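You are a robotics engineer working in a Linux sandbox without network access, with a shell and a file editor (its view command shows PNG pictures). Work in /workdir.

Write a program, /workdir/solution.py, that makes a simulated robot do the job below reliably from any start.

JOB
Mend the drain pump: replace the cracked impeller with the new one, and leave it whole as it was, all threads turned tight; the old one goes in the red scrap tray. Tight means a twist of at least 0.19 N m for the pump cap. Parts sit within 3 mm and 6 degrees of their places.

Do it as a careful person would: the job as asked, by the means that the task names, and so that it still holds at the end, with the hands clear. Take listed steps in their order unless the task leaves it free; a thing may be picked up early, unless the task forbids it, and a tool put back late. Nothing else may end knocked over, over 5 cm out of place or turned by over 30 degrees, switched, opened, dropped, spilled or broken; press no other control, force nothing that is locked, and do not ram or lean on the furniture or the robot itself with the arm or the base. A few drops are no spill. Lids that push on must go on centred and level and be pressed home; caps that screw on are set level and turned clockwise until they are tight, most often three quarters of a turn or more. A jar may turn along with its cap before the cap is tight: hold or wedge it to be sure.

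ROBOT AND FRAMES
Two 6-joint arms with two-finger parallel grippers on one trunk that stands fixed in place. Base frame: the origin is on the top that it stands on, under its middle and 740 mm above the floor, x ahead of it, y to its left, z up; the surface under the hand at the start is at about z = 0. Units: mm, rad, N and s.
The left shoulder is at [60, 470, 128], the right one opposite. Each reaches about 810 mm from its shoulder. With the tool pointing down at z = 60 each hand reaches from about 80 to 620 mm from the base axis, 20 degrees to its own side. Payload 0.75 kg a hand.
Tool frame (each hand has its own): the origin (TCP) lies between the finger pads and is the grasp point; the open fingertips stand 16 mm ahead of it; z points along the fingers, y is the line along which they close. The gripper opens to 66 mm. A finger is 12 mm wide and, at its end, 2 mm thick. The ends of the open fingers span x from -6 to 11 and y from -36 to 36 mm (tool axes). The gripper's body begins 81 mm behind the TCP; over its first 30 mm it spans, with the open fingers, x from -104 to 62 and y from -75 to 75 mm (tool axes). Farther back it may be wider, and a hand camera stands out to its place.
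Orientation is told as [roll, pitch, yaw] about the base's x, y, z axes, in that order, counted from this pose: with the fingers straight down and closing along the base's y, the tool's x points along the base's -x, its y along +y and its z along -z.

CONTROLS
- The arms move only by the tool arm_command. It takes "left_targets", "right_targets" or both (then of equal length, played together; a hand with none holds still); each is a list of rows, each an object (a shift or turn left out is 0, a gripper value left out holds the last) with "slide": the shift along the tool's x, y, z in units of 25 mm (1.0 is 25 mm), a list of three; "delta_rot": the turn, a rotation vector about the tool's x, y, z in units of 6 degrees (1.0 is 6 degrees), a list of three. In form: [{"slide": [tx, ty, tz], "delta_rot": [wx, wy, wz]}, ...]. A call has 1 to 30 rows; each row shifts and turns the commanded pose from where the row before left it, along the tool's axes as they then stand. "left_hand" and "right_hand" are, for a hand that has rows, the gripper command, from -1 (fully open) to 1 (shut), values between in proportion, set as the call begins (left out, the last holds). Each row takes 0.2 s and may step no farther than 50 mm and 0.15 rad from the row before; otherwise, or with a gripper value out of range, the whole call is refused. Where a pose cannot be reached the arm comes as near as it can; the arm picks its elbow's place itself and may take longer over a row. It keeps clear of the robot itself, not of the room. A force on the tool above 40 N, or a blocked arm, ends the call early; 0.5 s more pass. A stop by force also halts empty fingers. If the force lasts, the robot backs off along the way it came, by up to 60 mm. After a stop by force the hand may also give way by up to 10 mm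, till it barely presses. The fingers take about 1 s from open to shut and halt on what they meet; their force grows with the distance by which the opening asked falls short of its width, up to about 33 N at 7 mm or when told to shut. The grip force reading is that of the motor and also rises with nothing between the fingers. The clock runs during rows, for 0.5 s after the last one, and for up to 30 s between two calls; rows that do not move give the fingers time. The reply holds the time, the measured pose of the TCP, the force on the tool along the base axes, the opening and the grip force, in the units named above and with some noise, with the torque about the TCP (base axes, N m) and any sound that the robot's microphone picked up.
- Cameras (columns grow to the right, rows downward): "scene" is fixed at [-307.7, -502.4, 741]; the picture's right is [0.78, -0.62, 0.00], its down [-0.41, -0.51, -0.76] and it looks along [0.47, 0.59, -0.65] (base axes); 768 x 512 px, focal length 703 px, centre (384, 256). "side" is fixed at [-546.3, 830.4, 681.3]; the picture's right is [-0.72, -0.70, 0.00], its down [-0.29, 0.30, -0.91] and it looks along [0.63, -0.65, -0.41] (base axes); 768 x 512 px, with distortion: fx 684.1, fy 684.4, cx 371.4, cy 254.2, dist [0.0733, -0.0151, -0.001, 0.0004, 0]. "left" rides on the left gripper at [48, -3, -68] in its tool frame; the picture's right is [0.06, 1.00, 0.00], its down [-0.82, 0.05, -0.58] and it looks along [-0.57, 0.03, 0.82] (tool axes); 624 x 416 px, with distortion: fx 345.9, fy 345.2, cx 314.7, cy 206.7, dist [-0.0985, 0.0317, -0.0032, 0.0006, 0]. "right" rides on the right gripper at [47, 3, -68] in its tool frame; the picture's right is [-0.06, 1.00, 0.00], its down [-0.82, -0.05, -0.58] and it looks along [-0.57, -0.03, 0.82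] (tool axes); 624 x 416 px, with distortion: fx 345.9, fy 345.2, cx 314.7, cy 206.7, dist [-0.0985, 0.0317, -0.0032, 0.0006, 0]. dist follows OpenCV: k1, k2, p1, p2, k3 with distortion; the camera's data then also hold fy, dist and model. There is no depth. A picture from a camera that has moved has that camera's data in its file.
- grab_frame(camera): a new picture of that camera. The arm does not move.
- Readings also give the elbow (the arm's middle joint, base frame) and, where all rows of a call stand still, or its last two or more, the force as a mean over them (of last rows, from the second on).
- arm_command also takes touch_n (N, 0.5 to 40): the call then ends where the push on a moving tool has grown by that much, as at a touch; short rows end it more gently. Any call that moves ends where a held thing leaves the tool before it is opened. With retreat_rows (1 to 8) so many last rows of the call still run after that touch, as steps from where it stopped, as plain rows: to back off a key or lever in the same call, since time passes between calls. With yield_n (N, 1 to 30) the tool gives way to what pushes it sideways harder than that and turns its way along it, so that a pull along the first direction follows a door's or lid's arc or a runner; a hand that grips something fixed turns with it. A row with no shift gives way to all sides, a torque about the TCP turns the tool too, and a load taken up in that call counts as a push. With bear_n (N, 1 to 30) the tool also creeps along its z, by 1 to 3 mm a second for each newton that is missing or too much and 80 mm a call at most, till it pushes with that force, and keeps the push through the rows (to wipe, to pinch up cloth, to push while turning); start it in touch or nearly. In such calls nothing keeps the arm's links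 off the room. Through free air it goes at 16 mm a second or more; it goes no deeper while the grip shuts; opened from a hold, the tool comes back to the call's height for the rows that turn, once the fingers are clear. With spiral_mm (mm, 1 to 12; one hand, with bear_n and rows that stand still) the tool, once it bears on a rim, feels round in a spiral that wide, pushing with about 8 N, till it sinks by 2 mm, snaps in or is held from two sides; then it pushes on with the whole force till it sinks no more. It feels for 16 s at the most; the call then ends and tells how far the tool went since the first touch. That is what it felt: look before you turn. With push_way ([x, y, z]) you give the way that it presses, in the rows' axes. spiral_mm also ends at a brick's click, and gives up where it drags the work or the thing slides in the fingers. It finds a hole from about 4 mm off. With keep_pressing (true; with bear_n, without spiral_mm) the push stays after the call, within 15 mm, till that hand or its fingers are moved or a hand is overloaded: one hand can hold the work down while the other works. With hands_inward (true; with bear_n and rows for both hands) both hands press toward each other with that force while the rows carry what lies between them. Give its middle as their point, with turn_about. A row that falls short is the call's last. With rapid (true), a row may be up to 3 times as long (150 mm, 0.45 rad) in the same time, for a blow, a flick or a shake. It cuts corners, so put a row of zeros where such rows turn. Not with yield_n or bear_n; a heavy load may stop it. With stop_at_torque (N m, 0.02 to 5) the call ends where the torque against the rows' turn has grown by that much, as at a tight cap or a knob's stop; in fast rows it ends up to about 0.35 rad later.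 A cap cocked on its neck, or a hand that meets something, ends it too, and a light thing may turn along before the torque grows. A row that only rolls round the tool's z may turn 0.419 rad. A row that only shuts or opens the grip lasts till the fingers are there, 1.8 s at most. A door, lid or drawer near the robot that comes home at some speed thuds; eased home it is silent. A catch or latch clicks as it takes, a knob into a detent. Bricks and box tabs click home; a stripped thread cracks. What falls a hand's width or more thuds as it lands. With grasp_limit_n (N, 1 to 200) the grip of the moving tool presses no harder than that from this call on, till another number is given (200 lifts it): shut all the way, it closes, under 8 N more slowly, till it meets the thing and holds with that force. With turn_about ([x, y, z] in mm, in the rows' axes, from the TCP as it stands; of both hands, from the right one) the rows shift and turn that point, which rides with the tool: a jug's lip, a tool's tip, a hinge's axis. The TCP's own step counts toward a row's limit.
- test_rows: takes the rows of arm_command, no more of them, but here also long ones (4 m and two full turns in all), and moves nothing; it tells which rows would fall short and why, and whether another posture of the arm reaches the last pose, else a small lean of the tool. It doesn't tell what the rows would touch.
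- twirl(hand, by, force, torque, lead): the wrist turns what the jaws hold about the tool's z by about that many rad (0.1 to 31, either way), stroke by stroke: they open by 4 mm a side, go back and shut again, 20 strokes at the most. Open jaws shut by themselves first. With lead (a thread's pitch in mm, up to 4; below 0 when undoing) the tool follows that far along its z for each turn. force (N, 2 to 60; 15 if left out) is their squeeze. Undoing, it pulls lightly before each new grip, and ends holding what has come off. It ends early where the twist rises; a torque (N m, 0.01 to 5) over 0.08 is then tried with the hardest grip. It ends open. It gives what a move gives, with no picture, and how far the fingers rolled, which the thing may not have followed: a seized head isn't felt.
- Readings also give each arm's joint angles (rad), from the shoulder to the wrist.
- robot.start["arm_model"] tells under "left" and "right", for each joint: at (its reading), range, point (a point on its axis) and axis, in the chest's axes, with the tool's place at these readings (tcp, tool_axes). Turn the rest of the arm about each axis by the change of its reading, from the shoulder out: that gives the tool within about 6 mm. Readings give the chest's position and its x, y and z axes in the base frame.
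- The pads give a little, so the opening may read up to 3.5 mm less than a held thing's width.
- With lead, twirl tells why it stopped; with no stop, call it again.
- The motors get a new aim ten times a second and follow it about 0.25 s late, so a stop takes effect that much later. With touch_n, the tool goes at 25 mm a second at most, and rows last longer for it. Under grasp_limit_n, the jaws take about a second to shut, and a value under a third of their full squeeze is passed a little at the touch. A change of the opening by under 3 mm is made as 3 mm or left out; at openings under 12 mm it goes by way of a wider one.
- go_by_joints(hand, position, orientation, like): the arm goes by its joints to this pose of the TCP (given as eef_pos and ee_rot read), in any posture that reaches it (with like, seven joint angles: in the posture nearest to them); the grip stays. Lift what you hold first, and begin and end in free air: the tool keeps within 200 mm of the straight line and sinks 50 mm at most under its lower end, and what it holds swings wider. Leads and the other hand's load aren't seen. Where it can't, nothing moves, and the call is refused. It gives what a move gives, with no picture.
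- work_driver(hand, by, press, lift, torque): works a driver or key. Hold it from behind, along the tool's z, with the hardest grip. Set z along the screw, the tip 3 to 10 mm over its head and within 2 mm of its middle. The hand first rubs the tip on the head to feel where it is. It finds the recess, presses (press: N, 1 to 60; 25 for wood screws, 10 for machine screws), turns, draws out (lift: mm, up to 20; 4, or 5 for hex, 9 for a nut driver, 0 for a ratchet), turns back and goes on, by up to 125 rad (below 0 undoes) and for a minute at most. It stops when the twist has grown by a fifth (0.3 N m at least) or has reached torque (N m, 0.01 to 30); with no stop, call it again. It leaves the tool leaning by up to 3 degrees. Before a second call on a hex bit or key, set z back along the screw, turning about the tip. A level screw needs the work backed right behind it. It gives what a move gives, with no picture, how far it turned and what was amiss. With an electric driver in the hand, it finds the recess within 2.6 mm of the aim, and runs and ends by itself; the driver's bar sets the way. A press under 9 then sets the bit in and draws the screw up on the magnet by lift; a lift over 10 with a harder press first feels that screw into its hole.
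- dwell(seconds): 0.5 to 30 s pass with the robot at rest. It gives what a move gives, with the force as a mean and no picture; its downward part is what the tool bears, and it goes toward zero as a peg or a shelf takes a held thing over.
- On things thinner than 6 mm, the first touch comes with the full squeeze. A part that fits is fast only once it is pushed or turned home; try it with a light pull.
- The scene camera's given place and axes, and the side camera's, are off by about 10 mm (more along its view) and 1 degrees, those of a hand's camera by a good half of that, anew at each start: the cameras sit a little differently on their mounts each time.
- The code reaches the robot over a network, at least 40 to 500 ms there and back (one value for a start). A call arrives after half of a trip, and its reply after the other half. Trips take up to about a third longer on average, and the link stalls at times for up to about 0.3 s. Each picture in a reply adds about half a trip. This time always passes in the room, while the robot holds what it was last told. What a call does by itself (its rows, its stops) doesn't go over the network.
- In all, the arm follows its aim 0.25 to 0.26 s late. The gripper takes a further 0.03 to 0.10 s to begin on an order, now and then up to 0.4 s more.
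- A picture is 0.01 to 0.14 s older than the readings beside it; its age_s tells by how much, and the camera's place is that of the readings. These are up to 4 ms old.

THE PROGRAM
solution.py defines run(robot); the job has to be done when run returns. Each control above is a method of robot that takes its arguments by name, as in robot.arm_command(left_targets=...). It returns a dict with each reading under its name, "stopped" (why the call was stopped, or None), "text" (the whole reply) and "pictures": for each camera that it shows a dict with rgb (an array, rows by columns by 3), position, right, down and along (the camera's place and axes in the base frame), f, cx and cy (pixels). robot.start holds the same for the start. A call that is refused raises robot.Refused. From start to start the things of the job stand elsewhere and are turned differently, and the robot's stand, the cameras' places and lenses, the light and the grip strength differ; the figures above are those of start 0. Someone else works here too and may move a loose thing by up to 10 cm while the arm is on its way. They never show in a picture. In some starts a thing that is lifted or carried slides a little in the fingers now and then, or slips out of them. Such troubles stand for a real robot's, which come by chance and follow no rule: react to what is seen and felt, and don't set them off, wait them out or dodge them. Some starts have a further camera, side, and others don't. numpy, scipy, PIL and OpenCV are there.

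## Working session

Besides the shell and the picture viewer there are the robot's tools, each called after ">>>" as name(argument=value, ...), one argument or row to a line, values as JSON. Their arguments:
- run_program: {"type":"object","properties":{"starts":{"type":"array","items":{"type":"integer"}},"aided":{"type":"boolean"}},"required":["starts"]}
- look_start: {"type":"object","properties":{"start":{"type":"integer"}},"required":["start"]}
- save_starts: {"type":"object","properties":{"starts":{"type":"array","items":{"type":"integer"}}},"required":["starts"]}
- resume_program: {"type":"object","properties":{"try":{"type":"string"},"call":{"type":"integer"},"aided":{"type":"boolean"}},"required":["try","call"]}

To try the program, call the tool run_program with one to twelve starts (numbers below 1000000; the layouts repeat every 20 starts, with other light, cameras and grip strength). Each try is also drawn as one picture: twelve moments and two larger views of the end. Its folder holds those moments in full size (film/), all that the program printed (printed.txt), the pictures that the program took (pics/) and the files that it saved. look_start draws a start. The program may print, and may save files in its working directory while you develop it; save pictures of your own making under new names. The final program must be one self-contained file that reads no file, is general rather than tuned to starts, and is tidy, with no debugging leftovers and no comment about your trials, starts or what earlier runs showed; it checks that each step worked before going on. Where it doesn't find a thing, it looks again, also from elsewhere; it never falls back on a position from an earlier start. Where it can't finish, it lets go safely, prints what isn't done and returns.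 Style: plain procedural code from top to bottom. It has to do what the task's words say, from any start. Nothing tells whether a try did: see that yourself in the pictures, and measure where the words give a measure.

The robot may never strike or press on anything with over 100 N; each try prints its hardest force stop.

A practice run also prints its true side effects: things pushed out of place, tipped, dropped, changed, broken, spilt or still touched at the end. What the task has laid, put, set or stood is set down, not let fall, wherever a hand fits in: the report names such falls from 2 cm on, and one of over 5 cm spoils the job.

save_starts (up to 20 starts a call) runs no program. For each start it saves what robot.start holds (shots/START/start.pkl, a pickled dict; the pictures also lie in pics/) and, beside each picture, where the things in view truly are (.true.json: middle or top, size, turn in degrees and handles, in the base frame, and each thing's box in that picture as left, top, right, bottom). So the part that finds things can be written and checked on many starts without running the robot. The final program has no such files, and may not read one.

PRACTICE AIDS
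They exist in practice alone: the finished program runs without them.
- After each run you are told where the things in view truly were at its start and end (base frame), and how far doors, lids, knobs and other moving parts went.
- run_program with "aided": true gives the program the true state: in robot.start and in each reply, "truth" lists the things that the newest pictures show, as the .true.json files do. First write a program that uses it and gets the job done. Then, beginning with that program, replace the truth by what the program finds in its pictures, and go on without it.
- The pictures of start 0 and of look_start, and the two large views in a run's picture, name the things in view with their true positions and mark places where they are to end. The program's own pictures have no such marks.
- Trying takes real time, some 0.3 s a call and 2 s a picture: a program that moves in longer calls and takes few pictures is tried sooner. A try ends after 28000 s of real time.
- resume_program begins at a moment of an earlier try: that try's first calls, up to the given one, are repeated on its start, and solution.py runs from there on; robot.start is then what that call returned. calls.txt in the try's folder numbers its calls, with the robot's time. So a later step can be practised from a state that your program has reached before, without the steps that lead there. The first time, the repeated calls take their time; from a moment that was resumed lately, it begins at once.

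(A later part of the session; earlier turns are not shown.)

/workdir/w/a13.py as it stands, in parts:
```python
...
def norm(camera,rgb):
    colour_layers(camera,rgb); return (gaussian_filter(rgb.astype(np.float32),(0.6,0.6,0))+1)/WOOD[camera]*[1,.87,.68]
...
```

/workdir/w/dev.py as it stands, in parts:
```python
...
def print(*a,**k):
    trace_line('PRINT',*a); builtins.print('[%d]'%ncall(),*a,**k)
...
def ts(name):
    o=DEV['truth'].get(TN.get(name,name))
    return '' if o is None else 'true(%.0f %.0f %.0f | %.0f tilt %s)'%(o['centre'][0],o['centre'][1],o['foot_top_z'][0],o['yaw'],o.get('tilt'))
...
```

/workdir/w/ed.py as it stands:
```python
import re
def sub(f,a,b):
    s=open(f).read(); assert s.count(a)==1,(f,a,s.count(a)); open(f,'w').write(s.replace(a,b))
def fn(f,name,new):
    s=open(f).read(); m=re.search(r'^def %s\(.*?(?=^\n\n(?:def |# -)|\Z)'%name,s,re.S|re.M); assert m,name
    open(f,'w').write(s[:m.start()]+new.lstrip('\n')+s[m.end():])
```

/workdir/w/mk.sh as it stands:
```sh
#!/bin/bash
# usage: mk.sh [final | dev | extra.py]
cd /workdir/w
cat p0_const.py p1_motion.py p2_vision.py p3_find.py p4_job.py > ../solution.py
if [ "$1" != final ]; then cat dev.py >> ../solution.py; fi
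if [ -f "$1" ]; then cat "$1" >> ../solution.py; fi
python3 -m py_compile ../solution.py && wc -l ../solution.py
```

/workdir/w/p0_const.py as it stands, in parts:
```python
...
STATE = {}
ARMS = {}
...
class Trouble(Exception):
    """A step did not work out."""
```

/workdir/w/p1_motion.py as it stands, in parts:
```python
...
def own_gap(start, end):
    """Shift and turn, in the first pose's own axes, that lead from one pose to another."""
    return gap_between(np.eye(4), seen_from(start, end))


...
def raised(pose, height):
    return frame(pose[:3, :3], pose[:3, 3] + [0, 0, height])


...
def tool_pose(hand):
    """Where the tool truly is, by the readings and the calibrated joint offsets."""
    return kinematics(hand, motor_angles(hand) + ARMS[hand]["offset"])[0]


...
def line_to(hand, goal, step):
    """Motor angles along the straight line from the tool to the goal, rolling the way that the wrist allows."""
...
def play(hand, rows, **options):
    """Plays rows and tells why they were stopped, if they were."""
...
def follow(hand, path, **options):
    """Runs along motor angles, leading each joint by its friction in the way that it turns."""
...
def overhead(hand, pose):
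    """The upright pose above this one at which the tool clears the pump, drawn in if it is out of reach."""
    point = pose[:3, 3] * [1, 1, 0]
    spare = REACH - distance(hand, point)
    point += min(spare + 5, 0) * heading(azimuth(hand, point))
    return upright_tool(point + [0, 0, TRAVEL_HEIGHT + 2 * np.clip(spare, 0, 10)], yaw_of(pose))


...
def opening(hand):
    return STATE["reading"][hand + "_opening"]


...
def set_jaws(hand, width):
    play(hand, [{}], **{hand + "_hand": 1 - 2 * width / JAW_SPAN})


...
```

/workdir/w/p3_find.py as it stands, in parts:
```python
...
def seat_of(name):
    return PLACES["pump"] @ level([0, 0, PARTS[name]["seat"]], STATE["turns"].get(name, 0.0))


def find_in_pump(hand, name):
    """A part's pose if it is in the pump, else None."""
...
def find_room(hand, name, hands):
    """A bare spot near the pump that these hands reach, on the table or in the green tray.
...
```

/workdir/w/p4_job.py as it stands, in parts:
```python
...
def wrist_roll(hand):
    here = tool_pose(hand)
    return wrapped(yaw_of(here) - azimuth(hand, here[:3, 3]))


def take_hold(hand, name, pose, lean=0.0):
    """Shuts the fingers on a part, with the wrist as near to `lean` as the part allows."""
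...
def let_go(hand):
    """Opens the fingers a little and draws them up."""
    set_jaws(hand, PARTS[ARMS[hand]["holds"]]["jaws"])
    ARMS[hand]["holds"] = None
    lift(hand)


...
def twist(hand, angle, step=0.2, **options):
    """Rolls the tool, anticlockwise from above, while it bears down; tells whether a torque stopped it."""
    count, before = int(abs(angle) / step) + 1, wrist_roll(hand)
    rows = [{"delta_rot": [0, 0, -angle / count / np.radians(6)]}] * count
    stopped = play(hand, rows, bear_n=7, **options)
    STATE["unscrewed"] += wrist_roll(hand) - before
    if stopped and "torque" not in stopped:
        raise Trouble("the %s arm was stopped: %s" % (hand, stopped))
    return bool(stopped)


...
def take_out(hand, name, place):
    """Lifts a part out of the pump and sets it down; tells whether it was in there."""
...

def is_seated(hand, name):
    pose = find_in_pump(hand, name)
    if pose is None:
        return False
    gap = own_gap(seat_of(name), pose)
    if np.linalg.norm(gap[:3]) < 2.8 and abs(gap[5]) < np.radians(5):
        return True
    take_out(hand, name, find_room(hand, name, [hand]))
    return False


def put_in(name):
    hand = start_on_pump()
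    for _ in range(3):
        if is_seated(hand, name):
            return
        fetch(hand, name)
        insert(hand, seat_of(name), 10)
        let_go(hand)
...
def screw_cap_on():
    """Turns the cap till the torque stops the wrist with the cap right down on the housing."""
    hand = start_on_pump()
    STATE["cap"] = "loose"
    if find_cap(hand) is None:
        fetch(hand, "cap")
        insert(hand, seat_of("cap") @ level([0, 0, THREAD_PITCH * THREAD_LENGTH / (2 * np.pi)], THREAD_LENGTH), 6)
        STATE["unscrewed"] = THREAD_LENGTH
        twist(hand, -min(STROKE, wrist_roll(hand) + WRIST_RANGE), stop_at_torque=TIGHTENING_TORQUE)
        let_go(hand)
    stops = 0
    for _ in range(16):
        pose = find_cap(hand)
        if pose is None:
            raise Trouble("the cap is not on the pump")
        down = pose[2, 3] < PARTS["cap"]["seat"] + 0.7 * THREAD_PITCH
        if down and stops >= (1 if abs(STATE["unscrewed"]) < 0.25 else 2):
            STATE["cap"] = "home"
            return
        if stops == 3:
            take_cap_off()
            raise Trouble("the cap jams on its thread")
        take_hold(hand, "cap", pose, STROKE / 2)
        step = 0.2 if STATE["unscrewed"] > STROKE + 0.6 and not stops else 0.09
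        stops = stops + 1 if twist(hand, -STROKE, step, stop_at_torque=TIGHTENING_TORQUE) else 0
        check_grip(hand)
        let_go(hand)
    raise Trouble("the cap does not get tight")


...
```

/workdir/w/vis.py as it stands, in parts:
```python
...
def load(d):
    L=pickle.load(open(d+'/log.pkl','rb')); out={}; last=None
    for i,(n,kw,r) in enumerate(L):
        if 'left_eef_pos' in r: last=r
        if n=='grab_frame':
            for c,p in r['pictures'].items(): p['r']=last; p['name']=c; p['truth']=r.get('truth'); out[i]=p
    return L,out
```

```bash
cd /workdir; for s in 11 19; do echo "-- $s"; awk '/\[(21[5-9]|22[0-9]|23[0-9]|24[0-5]) /' runs/021_start$s/trace.txt | grep -vE "^ *\[[0-9]* t=[0-9]*\] >" | cut -c1-190 | tail -9; done; echo "-- 16"; grep -E "new impeller|press" runs/021_start16/trace.txt | cut -c1-200 | head -24
```

```text
-- 11
  [219 t=342] find_pump['left'] (246.6 12.9 0.0 | 33.9 tilt 0.0) true(248 6 0 | -147 tilt 0) off=[ 0.01 -0.1  -0.02 -3.05  2.38  1.39]
  [224 t=348] find_outside['left', 'new impeller'] (225.3 240.5 4.9 | -10.6 tilt 0.0)true(229 235 4 | -102 tilt 0)
    [232 t=362] take_hold['left', 'new impeller'] RAISED Trouble('the fingers missed the new impeller')
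  [232 t=362] pick_up['left', 'new impeller'] RAISED Trouble('the fingers missed the new impeller')
[232 t=362] put_impeller_in[] RAISED Trouble('the fingers missed the new impeller')
  [233 t=364] find_in_pump['left', 'new impeller'] Nonetrue(235 285 4 | -101 tilt 0)
  [233 t=364] is_seated['left', 'new impeller'] False true(235 285 4 | -101 tilt 0)
  [236 t=368] find_pump['left'] (246.6 13.1 0.0 | 34.1 tilt 0.0) true(248 6 0 | -147 tilt 0) off=[ 0.01 -0.1  -0.04 -3.05  2.41  1.39]
  [241 t=373] find_outside['left', 'new impeller'] (229.7 290.4 4.8 | -10.6 tilt 0.0)true(235 285 4 | -101 tilt 0)
-- 19
  [219 t=384] is_seated['left', 'new impeller'] False true(266 218 4 | -82 tilt 0)
  [222 t=389] find_pump['left'] (194.4 4.1 0.0 | 53.0 tilt 0.0) true(190 3 0 | -127 tilt 0) off=[-0.   -0.08  0.12 -0.75 -1.14 -0.11]
  [227 t=395] find_outside['left', 'new impeller'] (270.3 219.0 4.9 | 8.3 tilt 0.0)true(266 218 4 | -82 tilt 0)
    [236 t=413] take_hold['left', 'new impeller'] RAISED Trouble('the fingers missed the new impeller')
  [236 t=413] pick_up['left', 'new impeller'] RAISED Trouble('the fingers missed the new impeller')
[236 t=413] put_impeller_in[] RAISED Trouble('the fingers missed the new impeller')
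  [237 t=415] find_in_pump['left', 'new impeller'] Nonetrue(349 235 4 | -83 tilt 0)
  [237 t=415] is_seated['left', 'new impeller'] False true(349 235 4 | -83 tilt 0)
  [240 t=419] find_pump['left'] (194.1 4.1 0.0 | 53.1 tilt 0.0) true(190 3 0 | -127 tilt 0) off=[-0.   -0.09  0.11 -0.73 -1.1  -0.12]
-- 16
  [32 t=42] find_outside['left', 'new impeller'] (176.9 280.7 3.9 | -15.2 tilt 0.0)true(178 279 4 | -105 tilt 0)
    [139 t=225] press['left', 3.0] tool(162.1 154.4 34.9 | -72.0 tilt 0.6) F=[-0.4, -0.5, 9.4] T=[0.06, -0.09, -0.02] op=12.9 held(161.8 155.0 3.4 | 107.9 tilt 0.4)
    [165 t=264] press['left', 3.0] tool(252.3 255.8 33.4 | -48.1 tilt 0.3) F=[0.7, -0.6, 2.8] T=[0.18, 0.11, -0.05] op=12.6 held(251.6 256.5 8.9 | 101.7 tilt 0.2)
    [212 t=331] press['right', 3.0] tool(293.4 -224.5 38.2 | 46.5 tilt 0.3) F=[0.8, 0.3, 4.5] T=[-0.15, 0.11, 0.02] op=13.4 held(292.7 -225.4 6.6 | 46.5 tilt 0.1)
  [222 t=344] find_in_pump['left', 'new impeller'] Nonetrue(178 279 4 | -105 tilt 0)
  [222 t=344] is_seated['left', 'new impeller'] False true(178 279 4 | -105 tilt 0)
  [230 t=355] find_outside['left', 'new impeller'] (176.6 280.7 4.0 | -14.6 tilt 0.0)true(178 279 4 | -105 tilt 0)
  [230 t=355] > pick_up['left', 'new impeller']
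    [237 t=365] take_hold['left', 'new impeller'] tool(178.8 280.1 38.6 | -14.6 tilt 0.4) F=[1.5, -2.8, 0.3] T=[-0.16, -0.11, 0.04] op=13.4 tcp in part [ 2.23  0.13 34.58] tilt [-0.3 -0.2]
    [262 t=398] press['left', 10.0] tool(251.2 26.5 95.4 | -107.9 tilt 0.9) F=[4.2, -1.9, 11.3] T=[0.33, -0.03, 0.0] op=13.6 held(252.2 28.4 61.9 | -108.0 tilt 0.7)
  [270 t=408] find_in_pump['left', 'new impeller'] (251.5 28.2 59.4 | 61.7 tilt 0.0)true(251 26 60 | 151 tilt 0)
  [273 t=413] find_room['left', 'new impeller'] [170.37 268.22   0.  ]
  [279 t=419] find_in_pump['left', 'new impeller'] (251.4 28.2 59.9 | 61.6 tilt 0.0)true(251 26 60 | 151 tilt 0)
  [279 t=419] > pick_up['left', 'new impeller']
    [286 t=430] take_hold['left', 'new impeller'] tool(253.8 27.2 91.7 | -28.2 tilt 0.0) F=[-2.6, 4.0, 0.6] T=[0.04, 0.02, 0.01] op=13.6 tcp in part [ 0.01 -2.52 31.77] tilt [ 0.01 -0.01]
    [292 t=441] press['left', 3.0] tool(171.7 263.2 39.8 | -61.6 tilt 0.4) F=[0.7, 0.5, 7.8] T=[0.09, 0.12, -0.01] op=13.6 held(170.0 266.2 9.9 | 28.3 tilt 0.1)
  [294 t=447] is_seated['left', 'new impeller'] False true(171 264 4 | 107 tilt 0)
  [302 t=456] find_outside['left', 'new impeller'] (170.0 265.3 3.9 | 18.6 tilt 0.0)true(171 264 4 | 107 tilt 0)
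  [302 t=456] > pick_up['left', 'new impeller']
    [308 t=464] take_hold['left', 'new impeller'] tool(170.5 263.6 36.4 | -71.6 tilt 0.4) F=[-0.8, -0.3, 7.2] T=[0.26, -0.08, -0.04] op=13.4 tcp in part [ 0.23 -1.76 32.49] tilt [ 0.   -0.42]
    [331 t=494] press['left', 10.0] tool(250.8 26.4 93.0 | -108.0 tilt 0.5) F=[3.0, -0.5, 12.0] T=[0.25, 0.05, 0.0] op=13.4 held(251.4 28.6 61.9 | -17.8 tilt 0.2)
  [339 t=504] find_in_pump['left', 'new impeller'] (251.0 28.3 60.4 | 63.9 tilt 0.0)true(251 26 60 | 64 tilt 0)
  [342 t=509] find_room['left', 'new impeller'] [170.81 268.94   0.  ]
  [348 t=516] find_in_pump['left', 'new impeller'] (251.2 28.2 59.8 | 64.0 tilt 0.0)true(251 26 60 | 64 tilt 0)
```

```bash
cd /workdir; sed -n '/> screw_cap_on/,$p' runs/021_start18/trace.txt | grep -E "find_outside|take_hold|measure_hold|press|twist|find_cap|find_in_pump" | cut -c1-175 | head -14; grep find_cap runs/021_start18/trace.txt | awk '{print $NF}' | tr '\n' ' '; echo; python3 - <<'E'
import pickle
L=pickle.load(open('/workdir/runs/021_start16/log.pkl','rb'))
for i in list(range(230,272)):
    n,kw,r,s=L[i]
    t=[o for o in r.get('truth') or [] if o['name']=='new impeller']
    if t: print(i,n[:4],{k:v for k,v in kw.items() if 'targets' not in k},t[0]['centre'],t[0]['yaw'],t[0]['tilt'],r.get('left_ee_rot'),r.get('left_opening'))
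E
```

```text
  [298 t=460] find_in_pump['left', 'cap'] Nonetrue(101 171 0 | 98 tilt 0)
  [298 t=460] find_cap['left'] unscrewed 895.0
  [306 t=468] find_outside['left', 'cap'] (105.3 176.6 0.3 | 100.2 tilt 0.0)true(101 171 0 | 98 tilt 0)
    [316 t=481] take_hold['left', 'cap'] tool(104.5 175.9 37.4 | -79.8 tilt 0.2) F=[-0.4, 2.4, -0.1] T=[-0.17, -0.01, 0.09] op=13.3 tcp in part [-0.57 -0.11 37.16] tilt [ 0.1 
    [318 t=484] measure_hold['left'] tcp in part [-0.33  0.06 37.15] tilt [0.11 0.  ] held(103.1 178.4 149.1 | 100.3 tilt 0.7)true(98 173 148 | 99 tilt 1)
    [321 t=488] measure_hold['left'] tcp in part [-0.33  0.1  37.11] tilt [0.12 0.04] held(214.8 -3.7 121.8 | 129.2 tilt 0.3)true(206 -12 121 | 128 tilt 0)
    [330 t=500] press['left', 6.0] tool(215.3 -2.5 142.8 | -50.9 tilt 0.6) F=[2.9, -7.3, 10.0] T=[0.42, 0.12, -0.08] op=13.3 held(215.3 -2.6 105.7 | 129.1 tilt 0.7)
  [331 t=503] twist['left', -2.48]{'stop_at_torque': 0.3} False tool(214.9 -2.2 142.0 | 168.1 tilt 0.8) F=[-2.6, 4.7, 1.3] T=[-0.04, 0.18, 0.05] op=13.3
  [336 t=513] find_in_pump['left', 'cap'] (215.3 -1.8 104.5 | -11.7 tilt 0.0)true(206 -10 104 | -13 tilt 0)
  [336 t=513] find_cap['left'] unscrewed 754.3
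  [343 t=524] take_hold['left', 'cap', 1.24] tool(215.5 -2.3 139.7 | -11.0 tilt 0.2) F=[4.4, -12.1, 0.7] T=[0.2, 0.04, 0.0] op=13.3 tcp in part [ 0.27  0.14 35.14] tilt [ 0.02
  [344 t=527] twist['left', -2.48, 0.2]{'stop_at_torque': 0.3} False tool(214.3 -2.4 138.1 | -152.2 tilt 1.8) F=[0.7, 1.5, 11.8] T=[0.3, 0.18, 0.04] op=13.3
  [350 t=537] find_in_pump['left', 'cap'] (215.2 -1.6 103.2 | -150.9 tilt 0.0)true(206 -10 103 | -153 tilt 0)
  [350 t=537] find_cap['left'] unscrewed 615.1
0.0 141.4 283.1 423.5 565.8 706.7 847.7 895.0 754.3 615.1 473.9 333.6 192.6 50.9 -16.1 -20.7 
230 grab {'camera': 'left'} [178.0, 279.0, 17.0] -105.0 0 None None
231 arm_ {'left_hand': 0.21212121212121215} [178.0, 279.0, 17.0] -105.0 0 [-0.018, 0.009, -1.026] 25.7
232 arm_ {} [178.0, 279.0, 17.0] -105.0 0 [-0.007, 0.023, -0.263] 25.7
233 arm_ {} [178.0, 279.0, 17.0] -105.0 0 [-0.021, 0.001, -0.253] 25.7
234 arm_ {} [178.0, 279.0, 17.0] -105.0 0 [-0.012, 0.012, -0.266] 25.7
235 arm_ {'touch_n': 15} [178.0, 279.0, 17.0] -105.0 0 [-0.014, 0.007, -0.255] 25.7
236 arm_ {} [178.0, 279.0, 17.0] -105.0 0 [-0.016, 0.0, -0.255] 25.7
237 arm_ {'left_hand': 1.0} [178.0, 279.0, 17.0] -105.0 0 [-0.016, 0.003, -0.257] 13.4
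238 arm_ {} [177.0, 281.0, 160.0] -105.0 1 [-0.012, 0.016, -0.269] 13.4
239 grab {'camera': 'left'} [177.0, 281.0, 160.0] -105.0 1 None None
240 arm_ {} [252.0, 27.0, 161.0] 153.0 2 [-0.023, 0.002, -1.894] 13.6
241 arm_ {} [251.0, 23.0, 131.0] 153.0 0 [-0.015, -0.026, -1.893] 13.6
242 arm_ {} [251.0, 25.0, 131.0] 153.0 0 [-0.017, -0.019, -1.894] 13.6
243 grab {'camera': 'left'} [251.0, 25.0, 131.0] 153.0 0 None None
244 arm_ {'touch_n': 15} [249.0, 25.0, 94.0] 153.0 1 [-0.007, -0.031, -1.883] 13.6
245 arm_ {} [249.0, 28.0, 87.0] 152.0 1 [-0.026, -0.011, -1.893] 13.6
246 arm_ {} [250.0, 26.0, 88.0] 153.0 1 [-0.021, -0.017, -1.888] 13.6
247 arm_ {} [251.0, 24.0, 90.0] 153.0 0 [-0.012, -0.026, -1.89] 13.6
248 arm_ {} [250.0, 25.0, 91.0] 152.0 0 [-0.014, -0.026, -1.892] 13.6
249 arm_ {} [250.0, 27.0, 90.0] 153.0 0 [-0.016, -0.021, -1.887] 13.6
250 arm_ {} [250.0, 27.0, 90.0] 153.0 0 [-0.017, -0.019, -1.89] 13.6
251 arm_ {} [250.0, 25.0, 93.0] 152.0 0 [-0.015, -0.028, -1.897] 13.6
252 arm_ {} [251.0, 25.0, 91.0] 153.0 0 [-0.014, -0.026, -1.89] 13.6
253 arm_ {} [250.0, 26.0, 88.0] 153.0 0 [-0.017, -0.021, -1.883] 13.6
254 arm_ {} [250.0, 27.0, 85.0] 152.0 1 [-0.017, -0.016, -1.894] 13.6
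255 arm_ {} [250.0, 26.0, 84.0] 153.0 0 [-0.016, -0.019, -1.885] 13.6
256 arm_ {} [251.0, 26.0, 80.0] 153.0 0 [-0.014, -0.027, -1.888] 13.6
257 arm_ {} [251.0, 26.0, 76.0] 153.0 0 [-0.019, -0.019, -1.883] 13.6
258 arm_ {} [251.0, 26.0, 75.0] 152.0 0 [-0.019, -0.019, -1.892] 13.6
259 arm_ {} [251.0, 26.0, 73.0] 153.0 0 [-0.014, -0.021, -1.885] 13.6
260 arm_ {} [251.0, 26.0, 73.0] 153.0 0 [-0.014, -0.021, -1.885] 13.6
261 arm_ {} [251.0, 26.0, 73.0] 153.0 0 [-0.009, -0.03, -1.892] 13.6
262 arm_ {'bear_n': 10} [251.0, 26.0, 73.0] 152.0 0 [-0.007, -0.03, -1.894] 13.6
263 arm_ {'left_hand': 0.21212121212121215} [251.0, 26.0, 73.0] 152.0 0 [-0.012, -0.03, -1.904] 25.3
264 arm_ {} [251.0, 26.0, 73.0] 151.0 0 [-0.024, -0.014, -1.906] 25.7
265 arm_ {'left_hand': -1.0} [251.0, 26.0, 73.0] 151.0 0 [-0.017, -0.009, -1.906] 65.6
266 arm_ {} [251.0, 26.0, 73.0] 151.0 0 [-0.024, -0.009, -1.182] 65.6
267 grab {'camera': 'left'} [251.0, 26.0, 73.0] 151.0 0 None None
268 arm_ {} [251.0, 26.0, 73.0] 151.0 0 [-0.021, 0.01, -1.175] 65.6
269 arm_ {} [251.0, 26.0, 73.0] 151.0 0 [-0.019, -0.014, -1.181] 65.6
270 grab {'camera': 'left'} [251.0, 26.0, 73.0] 151.0 0 None None
271 arm_ {} [251.0, 26.0, 73.0] 151.0 0 [-0.019, 0.005, -1.183] 65.6
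```

```bash
cd /workdir/w; python3 - <<'E'
from ed import *
sub('p4_job.py','''    STATE["unscrewed"] += wrist_roll(hand) - before
''','''    if ARMS[hand]["holds"] == "cap":
        STATE["unscrewed"] += wrist_roll(hand) - before
''')
fn('p4_job.py','is_seated','''
def is_seated(hand, name):
    """Checks a part in the pump: one that is turned is turned back, one that is off its seat is taken out."""
    for _ in range(3):
        pose = find_in_pump(hand, name)
        if pose is None:
            return False
        gap = own_gap(seat_of(name), pose)
        if np.linalg.norm(gap[:3]) > 2.8:
            break
        if abs(gap[5]) < np.radians(4):
            return True
        take_hold(hand, name, pose)
        twist(hand, -gap[5], 0.05)
        let_go(hand)
    take_out(hand, name, find_room(hand, name, [hand]))
    return False
''')
sub('p4_job.py','if down and stops >= (1 if abs(STATE["unscrewed"]) < 0.25 else 2):','if down and stops >= 2:')
sub('p4_job.py','Turns the cap till the torque stops the wrist with the cap right down on the housing.','Turns the cap till the torque has stopped two strokes in a row, with the cap right down on the housing.')
E
cat > x3.py <<'E'

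# practice only: lets each part go once during a lift, to see how it lands and how the program recovers
DROPPED={}
_lift=lift
def lift(hand):
    name=ARMS[hand]['holds']; here=tool_pose(hand)
    if name and opening(hand)>10 and here[2,3]<150:
        key=(name,bool(here[2,3]>70))
        if key not in DROPPED and key[1]:
            rng=np.random.default_rng(int(abs(here[0,3])*1000)); h=DROPPED[key]=rng.uniform(15,70)
            goal=overhead(hand,here); h=min(h,goal[2,3]-here[2,3])
            follow(hand,line_to(hand,raised(here,h),10)); play(hand,[{'slide':[0,0,-0.1]}]*2,**{hand+'_hand':1-2*20/66}); play(hand,[{}]*3)
            STATE['robot'].grab_frame(camera=hand)
            print('DROP',name,'from %.0f'%h,ts(name),'pump',ts('pump'))
            follow(hand,line_to(hand,goal,10)); set_jaws(hand,0)
            raise Trouble('the held thing left the tool (practice)')
    _lift(hand)
E
./mk.sh x3.py
```

```text
1375 ../solution.py
```

>>> run_program(
  starts=[20,21,23,24,26,29],
  aided=true,
)

```text
start 20: the program ran to its end; ended at 320 s after 202 calls; force stops 0; side effects: none; picture: runs/022_start20/film.png
truly, at the start (base frame, mm): drain pump middle [255.0, 39.0, 54.0], turned -66.0 degrees; new impeller middle [204.0, 296.0, 17.0], turned -108.0 degrees; pump cap middle [255.0, 39.0, 115.0], turned -66.0 degrees; pump scrap top [257.0, -250.0, 4.0], turned -70.0 degrees; pump leaflet middle [509.0, 132.0, 133.0], turned -95.0 degrees; red scrap tray middle [257.0, -250.0, 6.0], turned -70.0 degrees; green spares tray middle [259.0, 325.0, 6.0], turned -108.0 degrees
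truly, at the end (base frame, mm): drain pump middle [246.0, 42.0, 54.0], turned -17.0 degrees; new impeller middle [204.0, 296.0, 17.0], turned -108.0 degrees; pump cap middle [246.0, 42.0, 123.0], turned -101.0 degrees; pump scrap top [257.0, -250.0, 4.0], turned -70.0 degrees; pump leaflet middle [509.0, 132.0, 133.0], turned -95.0 degrees; red scrap tray middle [257.0, -250.0, 6.0], turned -70.0 degrees; green spares tray middle [259.0, 325.0, 6.0], turned -108.0 degrees
[137] DROP cap from 26 true(255 39 106 | -151 tilt 0) pump true(255 39 0 | -66 tilt 0)
[139] take cap off: the held thing left the tool (practice)
[153] take cap off: the left arm was stopped: stopped in row 7 (left hand): the arm was blocked; the commanded pose is now the measured one
[168] take cap off: the left arm was stopped: stopped in row 7 (left hand): the arm was blocked; the commanded pose is now the measured one
[183] take cap off: the left arm was stopped: stopped in row 7 (left hand): the arm was blocked; the commanded pose is now the measured one
[200] take cap off: the left arm was stopped: stopped in row 7 (left hand): the arm was blocked; the commanded pose is now the measured one
[202] Not done: take cap off, take strainer out, scrap old impeller, put impeller in, put strainer in, screw cap on, tidy up

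start 21: the program ran to its end; ended at 350 s after 205 calls; force stops 0; side effects: none; picture: runs/022_start21/film.png
truly, at the start (base frame, mm): drain pump middle [309.0, 20.0, 54.0], turned -109.0 degrees; new impeller middle [209.0, 259.0, 17.0], turned -77.0 degrees; pump cap middle [309.0, 20.0, 115.0], turned -109.0 degrees; pump scrap top [269.0, -226.0, 4.0], turned -80.0 degrees; pump leaflet middle [530.0, 65.0, 133.0], turned -85.0 degrees; green spares tray middle [240.0, 312.0, 6.0], turned -77.0 degrees; red scrap tray middle [269.0, -226.0, 6.0], turned -80.0 degrees
truly, at the end (base frame, mm): drain pump middle [284.0, 11.0, 54.0], turned -35.0 degrees; new impeller middle [209.0, 259.0, 17.0], turned -77.0 degrees; pump cap middle [284.0, 11.0, 123.0], turned -121.0 degrees; pump scrap top [269.0, -226.0, 4.0], turned -80.0 degrees; pump leaflet middle [530.0, 65.0, 133.0], turned -85.0 degrees; red scrap tray middle [269.0, -226.0, 6.0], turned -80.0 degrees; green spares tray middle [240.0, 312.0, 6.0], turned -77.0 degrees
[141] DROP cap from 32 true(309 20 106 | 163 tilt 0) pump true(309 20 0 | -109 tilt 0)
[143] take cap off: the held thing left the tool (practice)
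[158] take cap off: the left arm was stopped: stopped in row 9 (left hand): the arm was blocked; the commanded pose is now the measured one
[174] take cap off: the left arm was stopped: stopped in row 7 (left hand): the arm was blocked; the commanded pose is now the measured one
[189] take cap off: the left arm was stopped: stopped in row 8 (left hand): the arm was blocked; the commanded pose is now the measured one
[203] take cap off: the left arm was stopped: stopped in row 7 (left hand): the arm was blocked; the commanded pose is now the measured one
[205] Not done: take cap off, take strainer out, scrap old impeller, put impeller in, put strainer in, screw cap on, tidy up

start 23: the program ran to its end; ended at 295 s after 202 calls; force stops 0; side effects: none; picture: runs/022_start23/film.png
truly, at the start (base frame, mm): drain pump middle [156.0, 1.0, 54.0], turned -70.0 degrees; new impeller middle [215.0, 205.0, 17.0], turned -80.0 degrees; pump cap middle [156.0, 1.0, 115.0], turned -70.0 degrees; pump scrap top [260.0, -231.0, 4.0], turned -93.0 degrees; pump leaflet middle [506.0, 64.0, 133.0], turned -81.0 degrees; red scrap tray middle [260.0, -231.0, 6.0], turned -93.0 degrees; green spares tray middle [249.0, 257.0, 6.0], turned -80.0 degrees
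truly, at the end (base frame, mm): drain pump middle [143.0, 14.0, 54.0], turned 2.0 degrees; new impeller middle [215.0, 205.0, 17.0], turned -80.0 degrees; pump cap middle [143.0, 14.0, 123.0], turned -83.0 degrees; pump scrap top [260.0, -231.0, 4.0], turned -93.0 degrees; green spares tray middle [249.0, 257.0, 6.0], turned -80.0 degrees; red scrap tray middle [260.0, -231.0, 6.0], turned -93.0 degrees; pump leaflet middle [506.0, 64.0, 133.0], turned -81.0 degrees
[139] DROP cap from 38 true(156 1 106 | -158 tilt 0) pump true(156 1 0 | -70 tilt 0)
[141] take cap off: the held thing left the tool (practice)
[155] take cap off: the left arm was stopped: stopped in row 10 (left hand): the arm was blocked; the commanded pose is now the measured one
[170] take cap off: the left arm was stopped: stopped in row 8 (left hand): the arm was blocked; the commanded pose is now the measured one
[185] take cap off: the left arm was stopped: stopped in row 8 (left hand): the arm was blocked; the commanded pose is now the measured one
[200] take cap off: the left arm was stopped: stopped in row 8 (left hand): the arm was blocked; the commanded pose is now the measured one
[202] Not done: take cap off, take strainer out, scrap old impeller, put impeller in, put strainer in, screw cap on, tidy up

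start 24: the program ran to its end; ended at 918 s after 505 calls; force stops 0; side effects: none; picture: runs/022_start24/film.png
truly, at the start (base frame, mm): drain pump middle [288.0, 7.0, 54.0], turned -90.0 degrees; new impeller middle [311.0, 255.0, 17.0], turned -90.0 degrees; pump cap middle [288.0, 7.0, 115.0], turned -90.0 degrees; pump scrap top [403.0, -242.0, 4.0], turned -86.0 degrees; red scrap tray middle [403.0, -242.0, 6.0], turned -86.0 degrees; pump leaflet middle [589.0, 125.0, 133.0], turned -90.0 degrees; green spares tray middle [353.0, 300.0, 6.0], turned -90.0 degrees
truly, at the end (base frame, mm): drain pump middle [289.0, 7.0, 54.0], turned -90.0 degrees; new impeller middle [289.0, 7.0, 73.0], turned -179.0 degrees; pump cap middle [289.0, 7.0, 115.0], turned -94.0 degrees; cracked impeller middle [402.0, -240.0, 17.0], turned -155.0 degrees; pump scrap top [403.0, -242.0, 4.0], turned -86.0 degrees; green spares tray middle [353.0, 300.0, 6.0], turned -90.0 degrees; red scrap tray middle [403.0, -242.0, 6.0], turned -86.0 degrees; blue tape gun middle [161.0, 744.0, 29.0], turned 10.0 degrees
[156] DROP strainer from 68 true(289 7 88 | -93 tilt 0) pump true(288 7 0 | -90 tilt 0)
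[158] take strainer out: the held thing left the tool (practice)
[223] DROP cracked impeller from 48 true(288 7 60 | -102 tilt 0) pump true(288 7 0 | -90 tilt 0)
[225] scrap old impeller: the held thing left the tool (practice)
[368] screw cap on: the cap does not sit right in the fingers
[505] The pump is mended.

start 26: the program ran to its end; ended at 317 s after 196 calls; force stops 0; side effects: none; picture: runs/022_start26/film.png
truly, at the start (base frame, mm): drain pump middle [196.0, 98.0, 54.0], turned -111.0 degrees; new impeller middle [236.0, 327.0, 17.0], turned -116.0 degrees; pump cap middle [196.0, 98.0, 115.0], turned -111.0 degrees; pump scrap top [335.0, -175.0, 4.0], turned -104.0 degrees; red scrap tray middle [335.0, -175.0, 6.0], turned -104.0 degrees; green spares tray middle [293.0, 349.0, 6.0], turned -116.0 degrees; pump leaflet middle [597.0, 106.0, 133.0], turned -90.0 degrees
truly, at the end (base frame, mm): drain pump middle [180.0, 97.0, 54.0], turned -47.0 degrees; new impeller middle [236.0, 327.0, 17.0], turned -116.0 degrees; pump cap middle [180.0, 97.0, 123.0], turned -171.0 degrees; pump scrap top [335.0, -175.0, 4.0], turned -104.0 degrees; green spares tray middle [293.0, 349.0, 6.0], turned -116.0 degrees; red scrap tray middle [335.0, -175.0, 6.0], turned -104.0 degrees; pump leaflet middle [597.0, 106.0, 133.0], turned -90.0 degrees
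[132] DROP cap from 28 true(196 98 106 | 123 tilt 0) pump true(196 98 0 | -111 tilt 0)
[134] take cap off: the held thing left the tool (practice)
[148] take cap off: the left arm was stopped: stopped in row 8 (left hand): the arm was blocked; the commanded pose is now the measured one
[164] take cap off: the left arm was stopped: stopped in row 8 (left hand): the arm was blocked; the commanded pose is now the measured one
[179] take cap off: the left arm was stopped: stopped in row 8 (left hand): the arm was blocked; the commanded pose is now the measured one
[194] take cap off: the left arm was stopped: stopped in row 8 (left hand): the arm was blocked; the commanded pose is now the measured one
[196] Not done: take cap off, take strainer out, scrap old impeller, put impeller in, put strainer in, screw cap on, tidy up

start 29: the program ran to its end; ended at 387 s after 215 calls; force stops 0; side effects: none; picture: runs/022_start29/film.png
truly, at the start (base frame, mm): drain pump middle [215.0, -2.0, 54.0], turned -67.0 degrees; new impeller middle [158.0, 187.0, 17.0], turned -95.0 degrees; pump cap middle [215.0, -2.0, 115.0], turned -67.0 degrees; pump scrap top [232.0, -235.0, 4.0], turned -85.0 degrees; pump leaflet middle [465.0, -125.0, 133.0], turned -95.0 degrees; red scrap tray middle [232.0, -235.0, 6.0], turned -85.0 degrees; green spares tray middle [204.0, 229.0, 6.0], turned -95.0 degrees
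truly, at the end (base frame, mm): drain pump middle [206.0, 2.0, 54.0], turned -10.0 degrees; new impeller middle [158.0, 187.0, 17.0], turned -95.0 degrees; pump cap middle [206.0, 2.0, 123.0], turned -92.0 degrees; pump scrap top [232.0, -235.0, 4.0], turned -85.0 degrees; green spares tray middle [204.0, 229.0, 6.0], turned -95.0 degrees; pump leaflet middle [465.0, -125.0, 133.0], turned -95.0 degrees; red scrap tray middle [232.0, -235.0, 6.0], turned -85.0 degrees
[145] DROP cap from 40 true(215 -2 106 | -152 tilt 0) pump true(215 -2 0 | -67 tilt 0)
[147] take cap off: the held thing left the tool (practice)
[160] take cap off: the left arm was stopped: stopped in row 8 (left hand): the arm was blocked; the commanded pose is now the measured one
[177] take cap off: the left arm was stopped: stopped in row 7 (left hand): the arm was blocked; the commanded pose is now the measured one
[198] take cap off: the left arm was stopped: stopped in row 8 (left hand): the arm was blocked; the commanded pose is now the measured one
[213] take cap off: the left arm was stopped: stopped in row 7 (left hand): the arm was blocked; the commanded pose is now the measured one
[215] Not done: take cap off, take strainer out, scrap old impeller, put impeller in, put strainer in, screw cap on, tidy up
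```

```bash
cd /workdir/w; ls; wc -l p*.py dev.py x3.py; cat p0_const.py p1_motion.py
```

```text
a1.py
a10.py
a11.py
a12.py
a13.py
a14.py
a15.py
a2.py
a3.py
a4.py
a5.py
a6.py
a7.py
a8.py
a9.py
b1.py
b2.py
b3.py
b4.py
b5.py
b6.py
b7.py
b8.py
c1.py
c2.py
c3.py
c4.py
c5.py
cal0.pkl
d1.py
d2.py
d3.py
d4.py
d5.py
d6.py
d7.py
d8.py
dev.py
e1.py
e10.py
e2.py
e3.py
e4.py
e5.py
e6.py
e7.py
e8.py
e9.py
ed.py
fing.pkl
fit12.pkl
fit12b.pkl
kin.py
m1.png
m2.png
mk.sh
mont.py
off.py
old
p0_const.py
p1_motion.py
p2_vision.py
p3_find.py
p4_job.py
pics.py
show.py
sum.sh
txt.py
vis.py
x1.py
x2.py
x3.py
xlib.py
   53 p0_const.py
  256 p1_motion.py
  208 p2_vision.py
  342 p3_find.py
  395 p4_job.py
    8 pics.py
  104 dev.py
   17 x3.py
 1383 total
"""Mends the drain pump: cap off, strainer out, impeller swapped, strainer and cap back on.

Lengths are in mm and angles in rad. Poses are 4 x 4 matrices. The origin of a
thing lies in the middle of its underside.
"""
import cv2
import numpy as np
from scipy.ndimage import gaussian_filter, map_coordinates
from scipy.spatial.transform import Rotation

HANDS = ("left", "right")
MOVING_JOINTS = [0, 1, 3, 4, 5, 6]
JOINT_FRICTION = np.array([0.002, 0.011, 0.003, 0.0015, 0.0025, 0.004])
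JOINT_OFFSET_DOUBT = np.radians([0.6, 0.6, 0.6, 2.5, 2.5, 4.0])
FINGERS_DOWN = np.diag([-1.0, 1.0, -1.0])
JAW_SPAN = 66.0
FINGER_EDGES = [((8.75, -0.1, 16.0), (-1.06, -0.1, 16.07), (0, 0, 1), 10),
                ((-1.06, -0.1, 16.07), (-22.1, 5.72, -42.0), (-1, 0, 0), 40),
                ((8.75, 2.03, 16.0), (16.42, 18.41, -22.0), (1, 0, 0), 40)]
REACH = 547.0
WRIST_RANGE = np.radians(161)
TRAVEL_HEIGHT = 165.0

PLATE = (80.0, 65.0)
TRAY = (105.0, 90.0)
TRAY_FLOOR = 4.0
THREAD_PITCH = 3.0
THREAD_LENGTH = np.radians(895)
STROKE = 2 * WRIST_RANGE - np.pi
TIGHTENING_TORQUE = 0.3

# face: height of the disc; seat: height in the pump; entry: height at which it meets the pump on its way in;
# grip: place of the TCP on the part; jaws: opening on the way to it; period: turn after which it looks the same;
# share: how much of its disc shows its colour at the least.
IMPELLER = {"radius": 24.0, "face": 3.0, "seat": 60.0, "entry": 73.0,
            "grip": (2.0, 0.0, 33.0), "jaws": 26.0, "period": np.pi / 2, "share": 0.4}
PARTS = {
    "cap": {"colour": "black", "radius": 42.0, "face": 15.0, "seat": 98.0, "entry": 108.0,
            "grip": (0.0, 0.0, 36.5), "jaws": 36.0, "period": 2 * np.pi, "share": 0.75},
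    "strainer": {"colour": "teal", "radius": 35.0, "face": 2.0, "seat": 88.0, "entry": 108.0,
                 "grip": (2.0, 0.0, 23.5), "jaws": 30.0, "period": np.pi / 6, "share": 0.3},
    "cracked impeller": {"colour": "brown", **IMPELLER},
    "new impeller": {"colour": "white", **IMPELLER},
}

STATE = {}
ARMS = {}
WOOD = {}
PLACES = {}


class Trouble(Exception):
    """A step did not work out."""


# ---------------------------------------------------------------- geometry

def frame(rotation=np.eye(3), position=(0, 0, 0)):
    result = np.eye(4)
    result[:3, :3] = rotation
    result[:3, 3] = position
    return result


def turn(vector):
    return cv2.Rodrigues(np.asarray(vector, float))[0]


def turn_vector(rotation):
    return Rotation.from_matrix(rotation).as_rotvec()


def level(position, yaw=0.0):
    return frame(turn([0, 0, yaw]), position)


def upright_tool(position, yaw):
    return frame(turn([0, 0, yaw]) @ FINGERS_DOWN, position)


def yaw_of(pose):
    return np.arctan2(-pose[0, 1], pose[1, 1])


def carry_over(pose, points):
    return np.asarray(points, float) @ pose[:3, :3].T + pose[:3, 3]


def seen_from(origin, pose):
    return np.linalg.solve(origin, pose)


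def gap_between(start, end):
    """Shift and turn, in base axes, that lead from one pose to another."""
    return np.r_[end[:3, 3] - start[:3, 3], turn_vector(end[:3, :3] @ start[:3, :3].T)]


def own_gap(start, end):
    """Shift and turn, in the first pose's own axes, that lead from one pose to another."""
    return gap_between(np.eye(4), seen_from(start, end))


def nudged(pose, change):
    return pose @ frame(turn(change[3:]), change[:3])


def raised(pose, height):
    return frame(pose[:3, :3], pose[:3, 3] + [0, 0, height])


def heading(yaw):
    return np.array([np.cos(yaw), np.sin(yaw), 0.0])


def wrapped(angle, period=2 * np.pi):
    return (angle + period / 2) % period - period / 2


def nearest_rotation(matrix):
    u, _, v = np.linalg.svd(matrix)
    return u @ v


# ---------------------------------------------------------------- arms

def set_up_arm(hand, start):
    model = start["arm_model"][hand]
    chest = frame(nearest_rotation(np.array(start["chest axes"]).T), start["chest position"])
    axes = np.array(model["axis"])[MOVING_JOINTS] @ chest[:3, :3].T
    ARMS[hand] = {
        "at": np.array(model["at"])[MOVING_JOINTS],
        "points": carry_over(chest, np.array(model["point"])[MOVING_JOINTS]),
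        "axes": axes / np.linalg.norm(axes, axis=1)[:, None],
        "tool": chest @ frame(nearest_rotation(np.array(model["tool_axes"]).T), model["tcp"]),
        "mount": seen_from(read_pose(hand), given_pose(start["pictures"][hand])),
        "offset": np.zeros(6),
        "way": np.zeros(6),
        "holds": None,
    }


def kinematics(hand, joints):
    """Tool pose and its Jacobian for these joint angles."""
    arm = ARMS[hand]
    chain, axes, points = np.eye(4), [], []
    for axis, point, angle in zip(arm["axes"], arm["points"], joints - arm["at"]):
        axes.append(chain[:3, :3] @ axis)
        points.append(carry_over(chain, point))
        rotation = turn(axis * angle)
        chain = chain @ frame(rotation, point - rotation @ point)
    pose = chain @ arm["tool"]
    return pose, np.vstack([np.cross(axes, pose[:3, 3] - np.array(points)).T, np.transpose(axes)])


def joints_for(hand, pose, near):
    """Joint angles next to `near` that give this pose, or None."""
    joints = np.array(near, float)
    for _ in range(40):
        reached, jacobian = kinematics(hand, joints)
        step = np.linalg.solve(jacobian, gap_between(reached, pose))
        size = np.abs(step).max()
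        joints += step * min(1.0, 0.4 / max(size, 1e-9))
        if size < 1e-5:
            return joints
    return None


def read_pose(hand):
    reading = STATE["reading"]
    rotation = Rotation.from_euler("xyz", reading[hand + "_ee_rot"]).as_matrix()
    return frame(rotation @ FINGERS_DOWN, reading[hand + "_eef_pos"])


def motor_angles(hand):
    """Joint angles of the motors, resolved as finely as the pose reading allows."""
    coarse = np.array(STATE["reading"][hand + "_joint angles"])[MOVING_JOINTS]
    fine = joints_for(hand, read_pose(hand), coarse)
    return coarse if fine is None else fine


def tool_pose(hand):
    """Where the tool truly is, by the readings and the calibrated joint offsets."""
    return kinematics(hand, motor_angles(hand) + ARMS[hand]["offset"])[0]


def shoulder(hand):
    return ARMS[hand]["points"][1] * [1, 1, 0]


def distance(hand, points):
    return np.linalg.norm(points[..., :2] - shoulder(hand)[:2], axis=-1)


def azimuth(hand, point):
    x, y = point[:2] - shoulder(hand)[:2]
    return np.arctan2(y, x)


def handy_yaw(hand, point, yaw, period=2 * np.pi, lean=0.0):
    """Of the yaws that differ by whole periods, the one nearest to the arm's direction plus `lean`."""
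    middle = azimuth(hand, point) + lean
    return middle + wrapped(yaw - middle, period)


def line_to(hand, goal, step):
    """Motor angles along the straight line from the tool to the goal, rolling the way that the wrist allows."""
    offset = ARMS[hand]["offset"]
    path = [motor_angles(hand) + offset]
    start = kinematics(hand, path[0])[0]
    roll = handy_yaw(hand, goal[:3, 3], yaw_of(goal)) - handy_yaw(hand, start[:3, 3], yaw_of(start))
    tilt = turn_vector(start[:3, :3].T @ turn([0, 0, -roll]) @ goal[:3, :3])
    shift = goal[:3, 3] - start[:3, 3]
    count = int(max(np.linalg.norm(shift) / step, (abs(roll) + np.linalg.norm(tilt)) / 0.11)) + 1
    for share in np.arange(1, count + 1) / count:
        rotation = turn([0, 0, roll * share]) @ start[:3, :3] @ turn(tilt * share)
        path.append(joints_for(hand, frame(rotation, start[:3, 3] + shift * share), path[-1]))
        if path[-1] is None:
            raise Trouble("a pose is out of the %s arm's reach" % hand)
    return np.array(path) - offset


def play(hand, rows, **options):
    """Plays rows and tells why they were stopped, if they were."""
    for first in range(0, len(rows), 30):
        STATE["reading"] = STATE["robot"].arm_command(**{hand + "_targets": rows[first:first + 30]}, **options)
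        if STATE["reading"]["stopped"]:
            ARMS[hand]["way"] = np.zeros(6)
            break
    return STATE["reading"]["stopped"]


def follow(hand, path, **options):
    """Runs along motor angles, leading each joint by its friction in the way that it turns."""
    arm = ARMS[hand]
    passed, rows = path[0], []
    aim = kinematics(hand, passed + arm["way"] * JOINT_FRICTION)[0]
    for joints in path[1:]:
        turning = np.abs(joints - passed) > 0.2 * JOINT_FRICTION
        arm["way"] = np.where(turning, np.sign(joints - passed), arm["way"])
        passed = np.where(turning, joints, passed)
        before, aim = aim, kinematics(hand, joints + arm["way"] * JOINT_FRICTION)[0]
        step = own_gap(before, aim)
        rows.append({"slide": (step[:3] / 25).tolist(), "delta_rot": (step[3:] / np.radians(6)).tolist()})
    return play(hand, rows + [{}], **options)


def move(hand, goal, step=25.0, within=None):
    """Straight move of the tool; with `within`, corrected till the tool is that near sideways."""
    aim = goal
    for _ in range(7):
        stopped = follow(hand, line_to(hand, aim, step))
        if stopped:
            raise Trouble("the %s arm was stopped: %s" % (hand, stopped))
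        gap = own_gap(tool_pose(hand), goal)
        if within is None or np.linalg.norm(gap * [1, 1, 0.3, 35, 35, 20]) < within:
            return
        aim = nudged(tool_pose(hand), 0.8 * gap)
    if np.linalg.norm(gap[:3]) > 6 + within:
        raise Trouble("the %s arm does not get to its goal" % hand)


def overhead(hand, pose):
    """The upright pose above this one at which the tool clears the pump, drawn in if it is out of reach."""
    point = pose[:3, 3] * [1, 1, 0]
    spare = REACH - distance(hand, point)
    point += min(spare + 5, 0) * heading(azimuth(hand, point))
    return upright_tool(point + [0, 0, TRAVEL_HEIGHT + 2 * np.clip(spare, 0, 10)], yaw_of(pose))


def lift(hand):
    """Draws the tool up till it clears the pump."""
    goal = overhead(hand, tool_pose(hand))
    for _ in range(4):
        if tool_pose(hand)[2, 3] < (goal[2, 3] + TRAVEL_HEIGHT) / 2 - 2:
            move(hand, goal, step=10)


def travel(hand, goal, within=None):
    """Moves to a goal by way of a height that clears the pump."""
    if np.linalg.norm(goal[:2, 3] - tool_pose(hand)[:2, 3]) > 40:
        lift(hand)
        if goal[2, 3] < overhead(hand, goal)[2, 3] - 8:
            move(hand, overhead(hand, goal), step=30)
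    move(hand, goal, step=30, within=within)


def park(hand):
    """Draws the hand back to its own side."""
    way = 0.1 * azimuth(hand, np.array([300.0, 0.0]))
    travel(hand, upright_tool(shoulder(hand) + 230 * heading(way) + [0, 0, 250], 5 * way))


def opening(hand):
    return STATE["reading"][hand + "_opening"]


def upward_force(hand):
    return STATE["reading"][hand + "_wrist_force"][2]


def set_jaws(hand, width):
    play(hand, [{}], **{hand + "_hand": 1 - 2 * width / JAW_SPAN})


def press(hand, force):
    """Lets the tool creep down till it bears on something with this force."""
    stopped = play(hand, [{}] * 8, bear_n=force)
    if stopped:
        raise Trouble("the %s arm was stopped: %s" % (hand, stopped))
```

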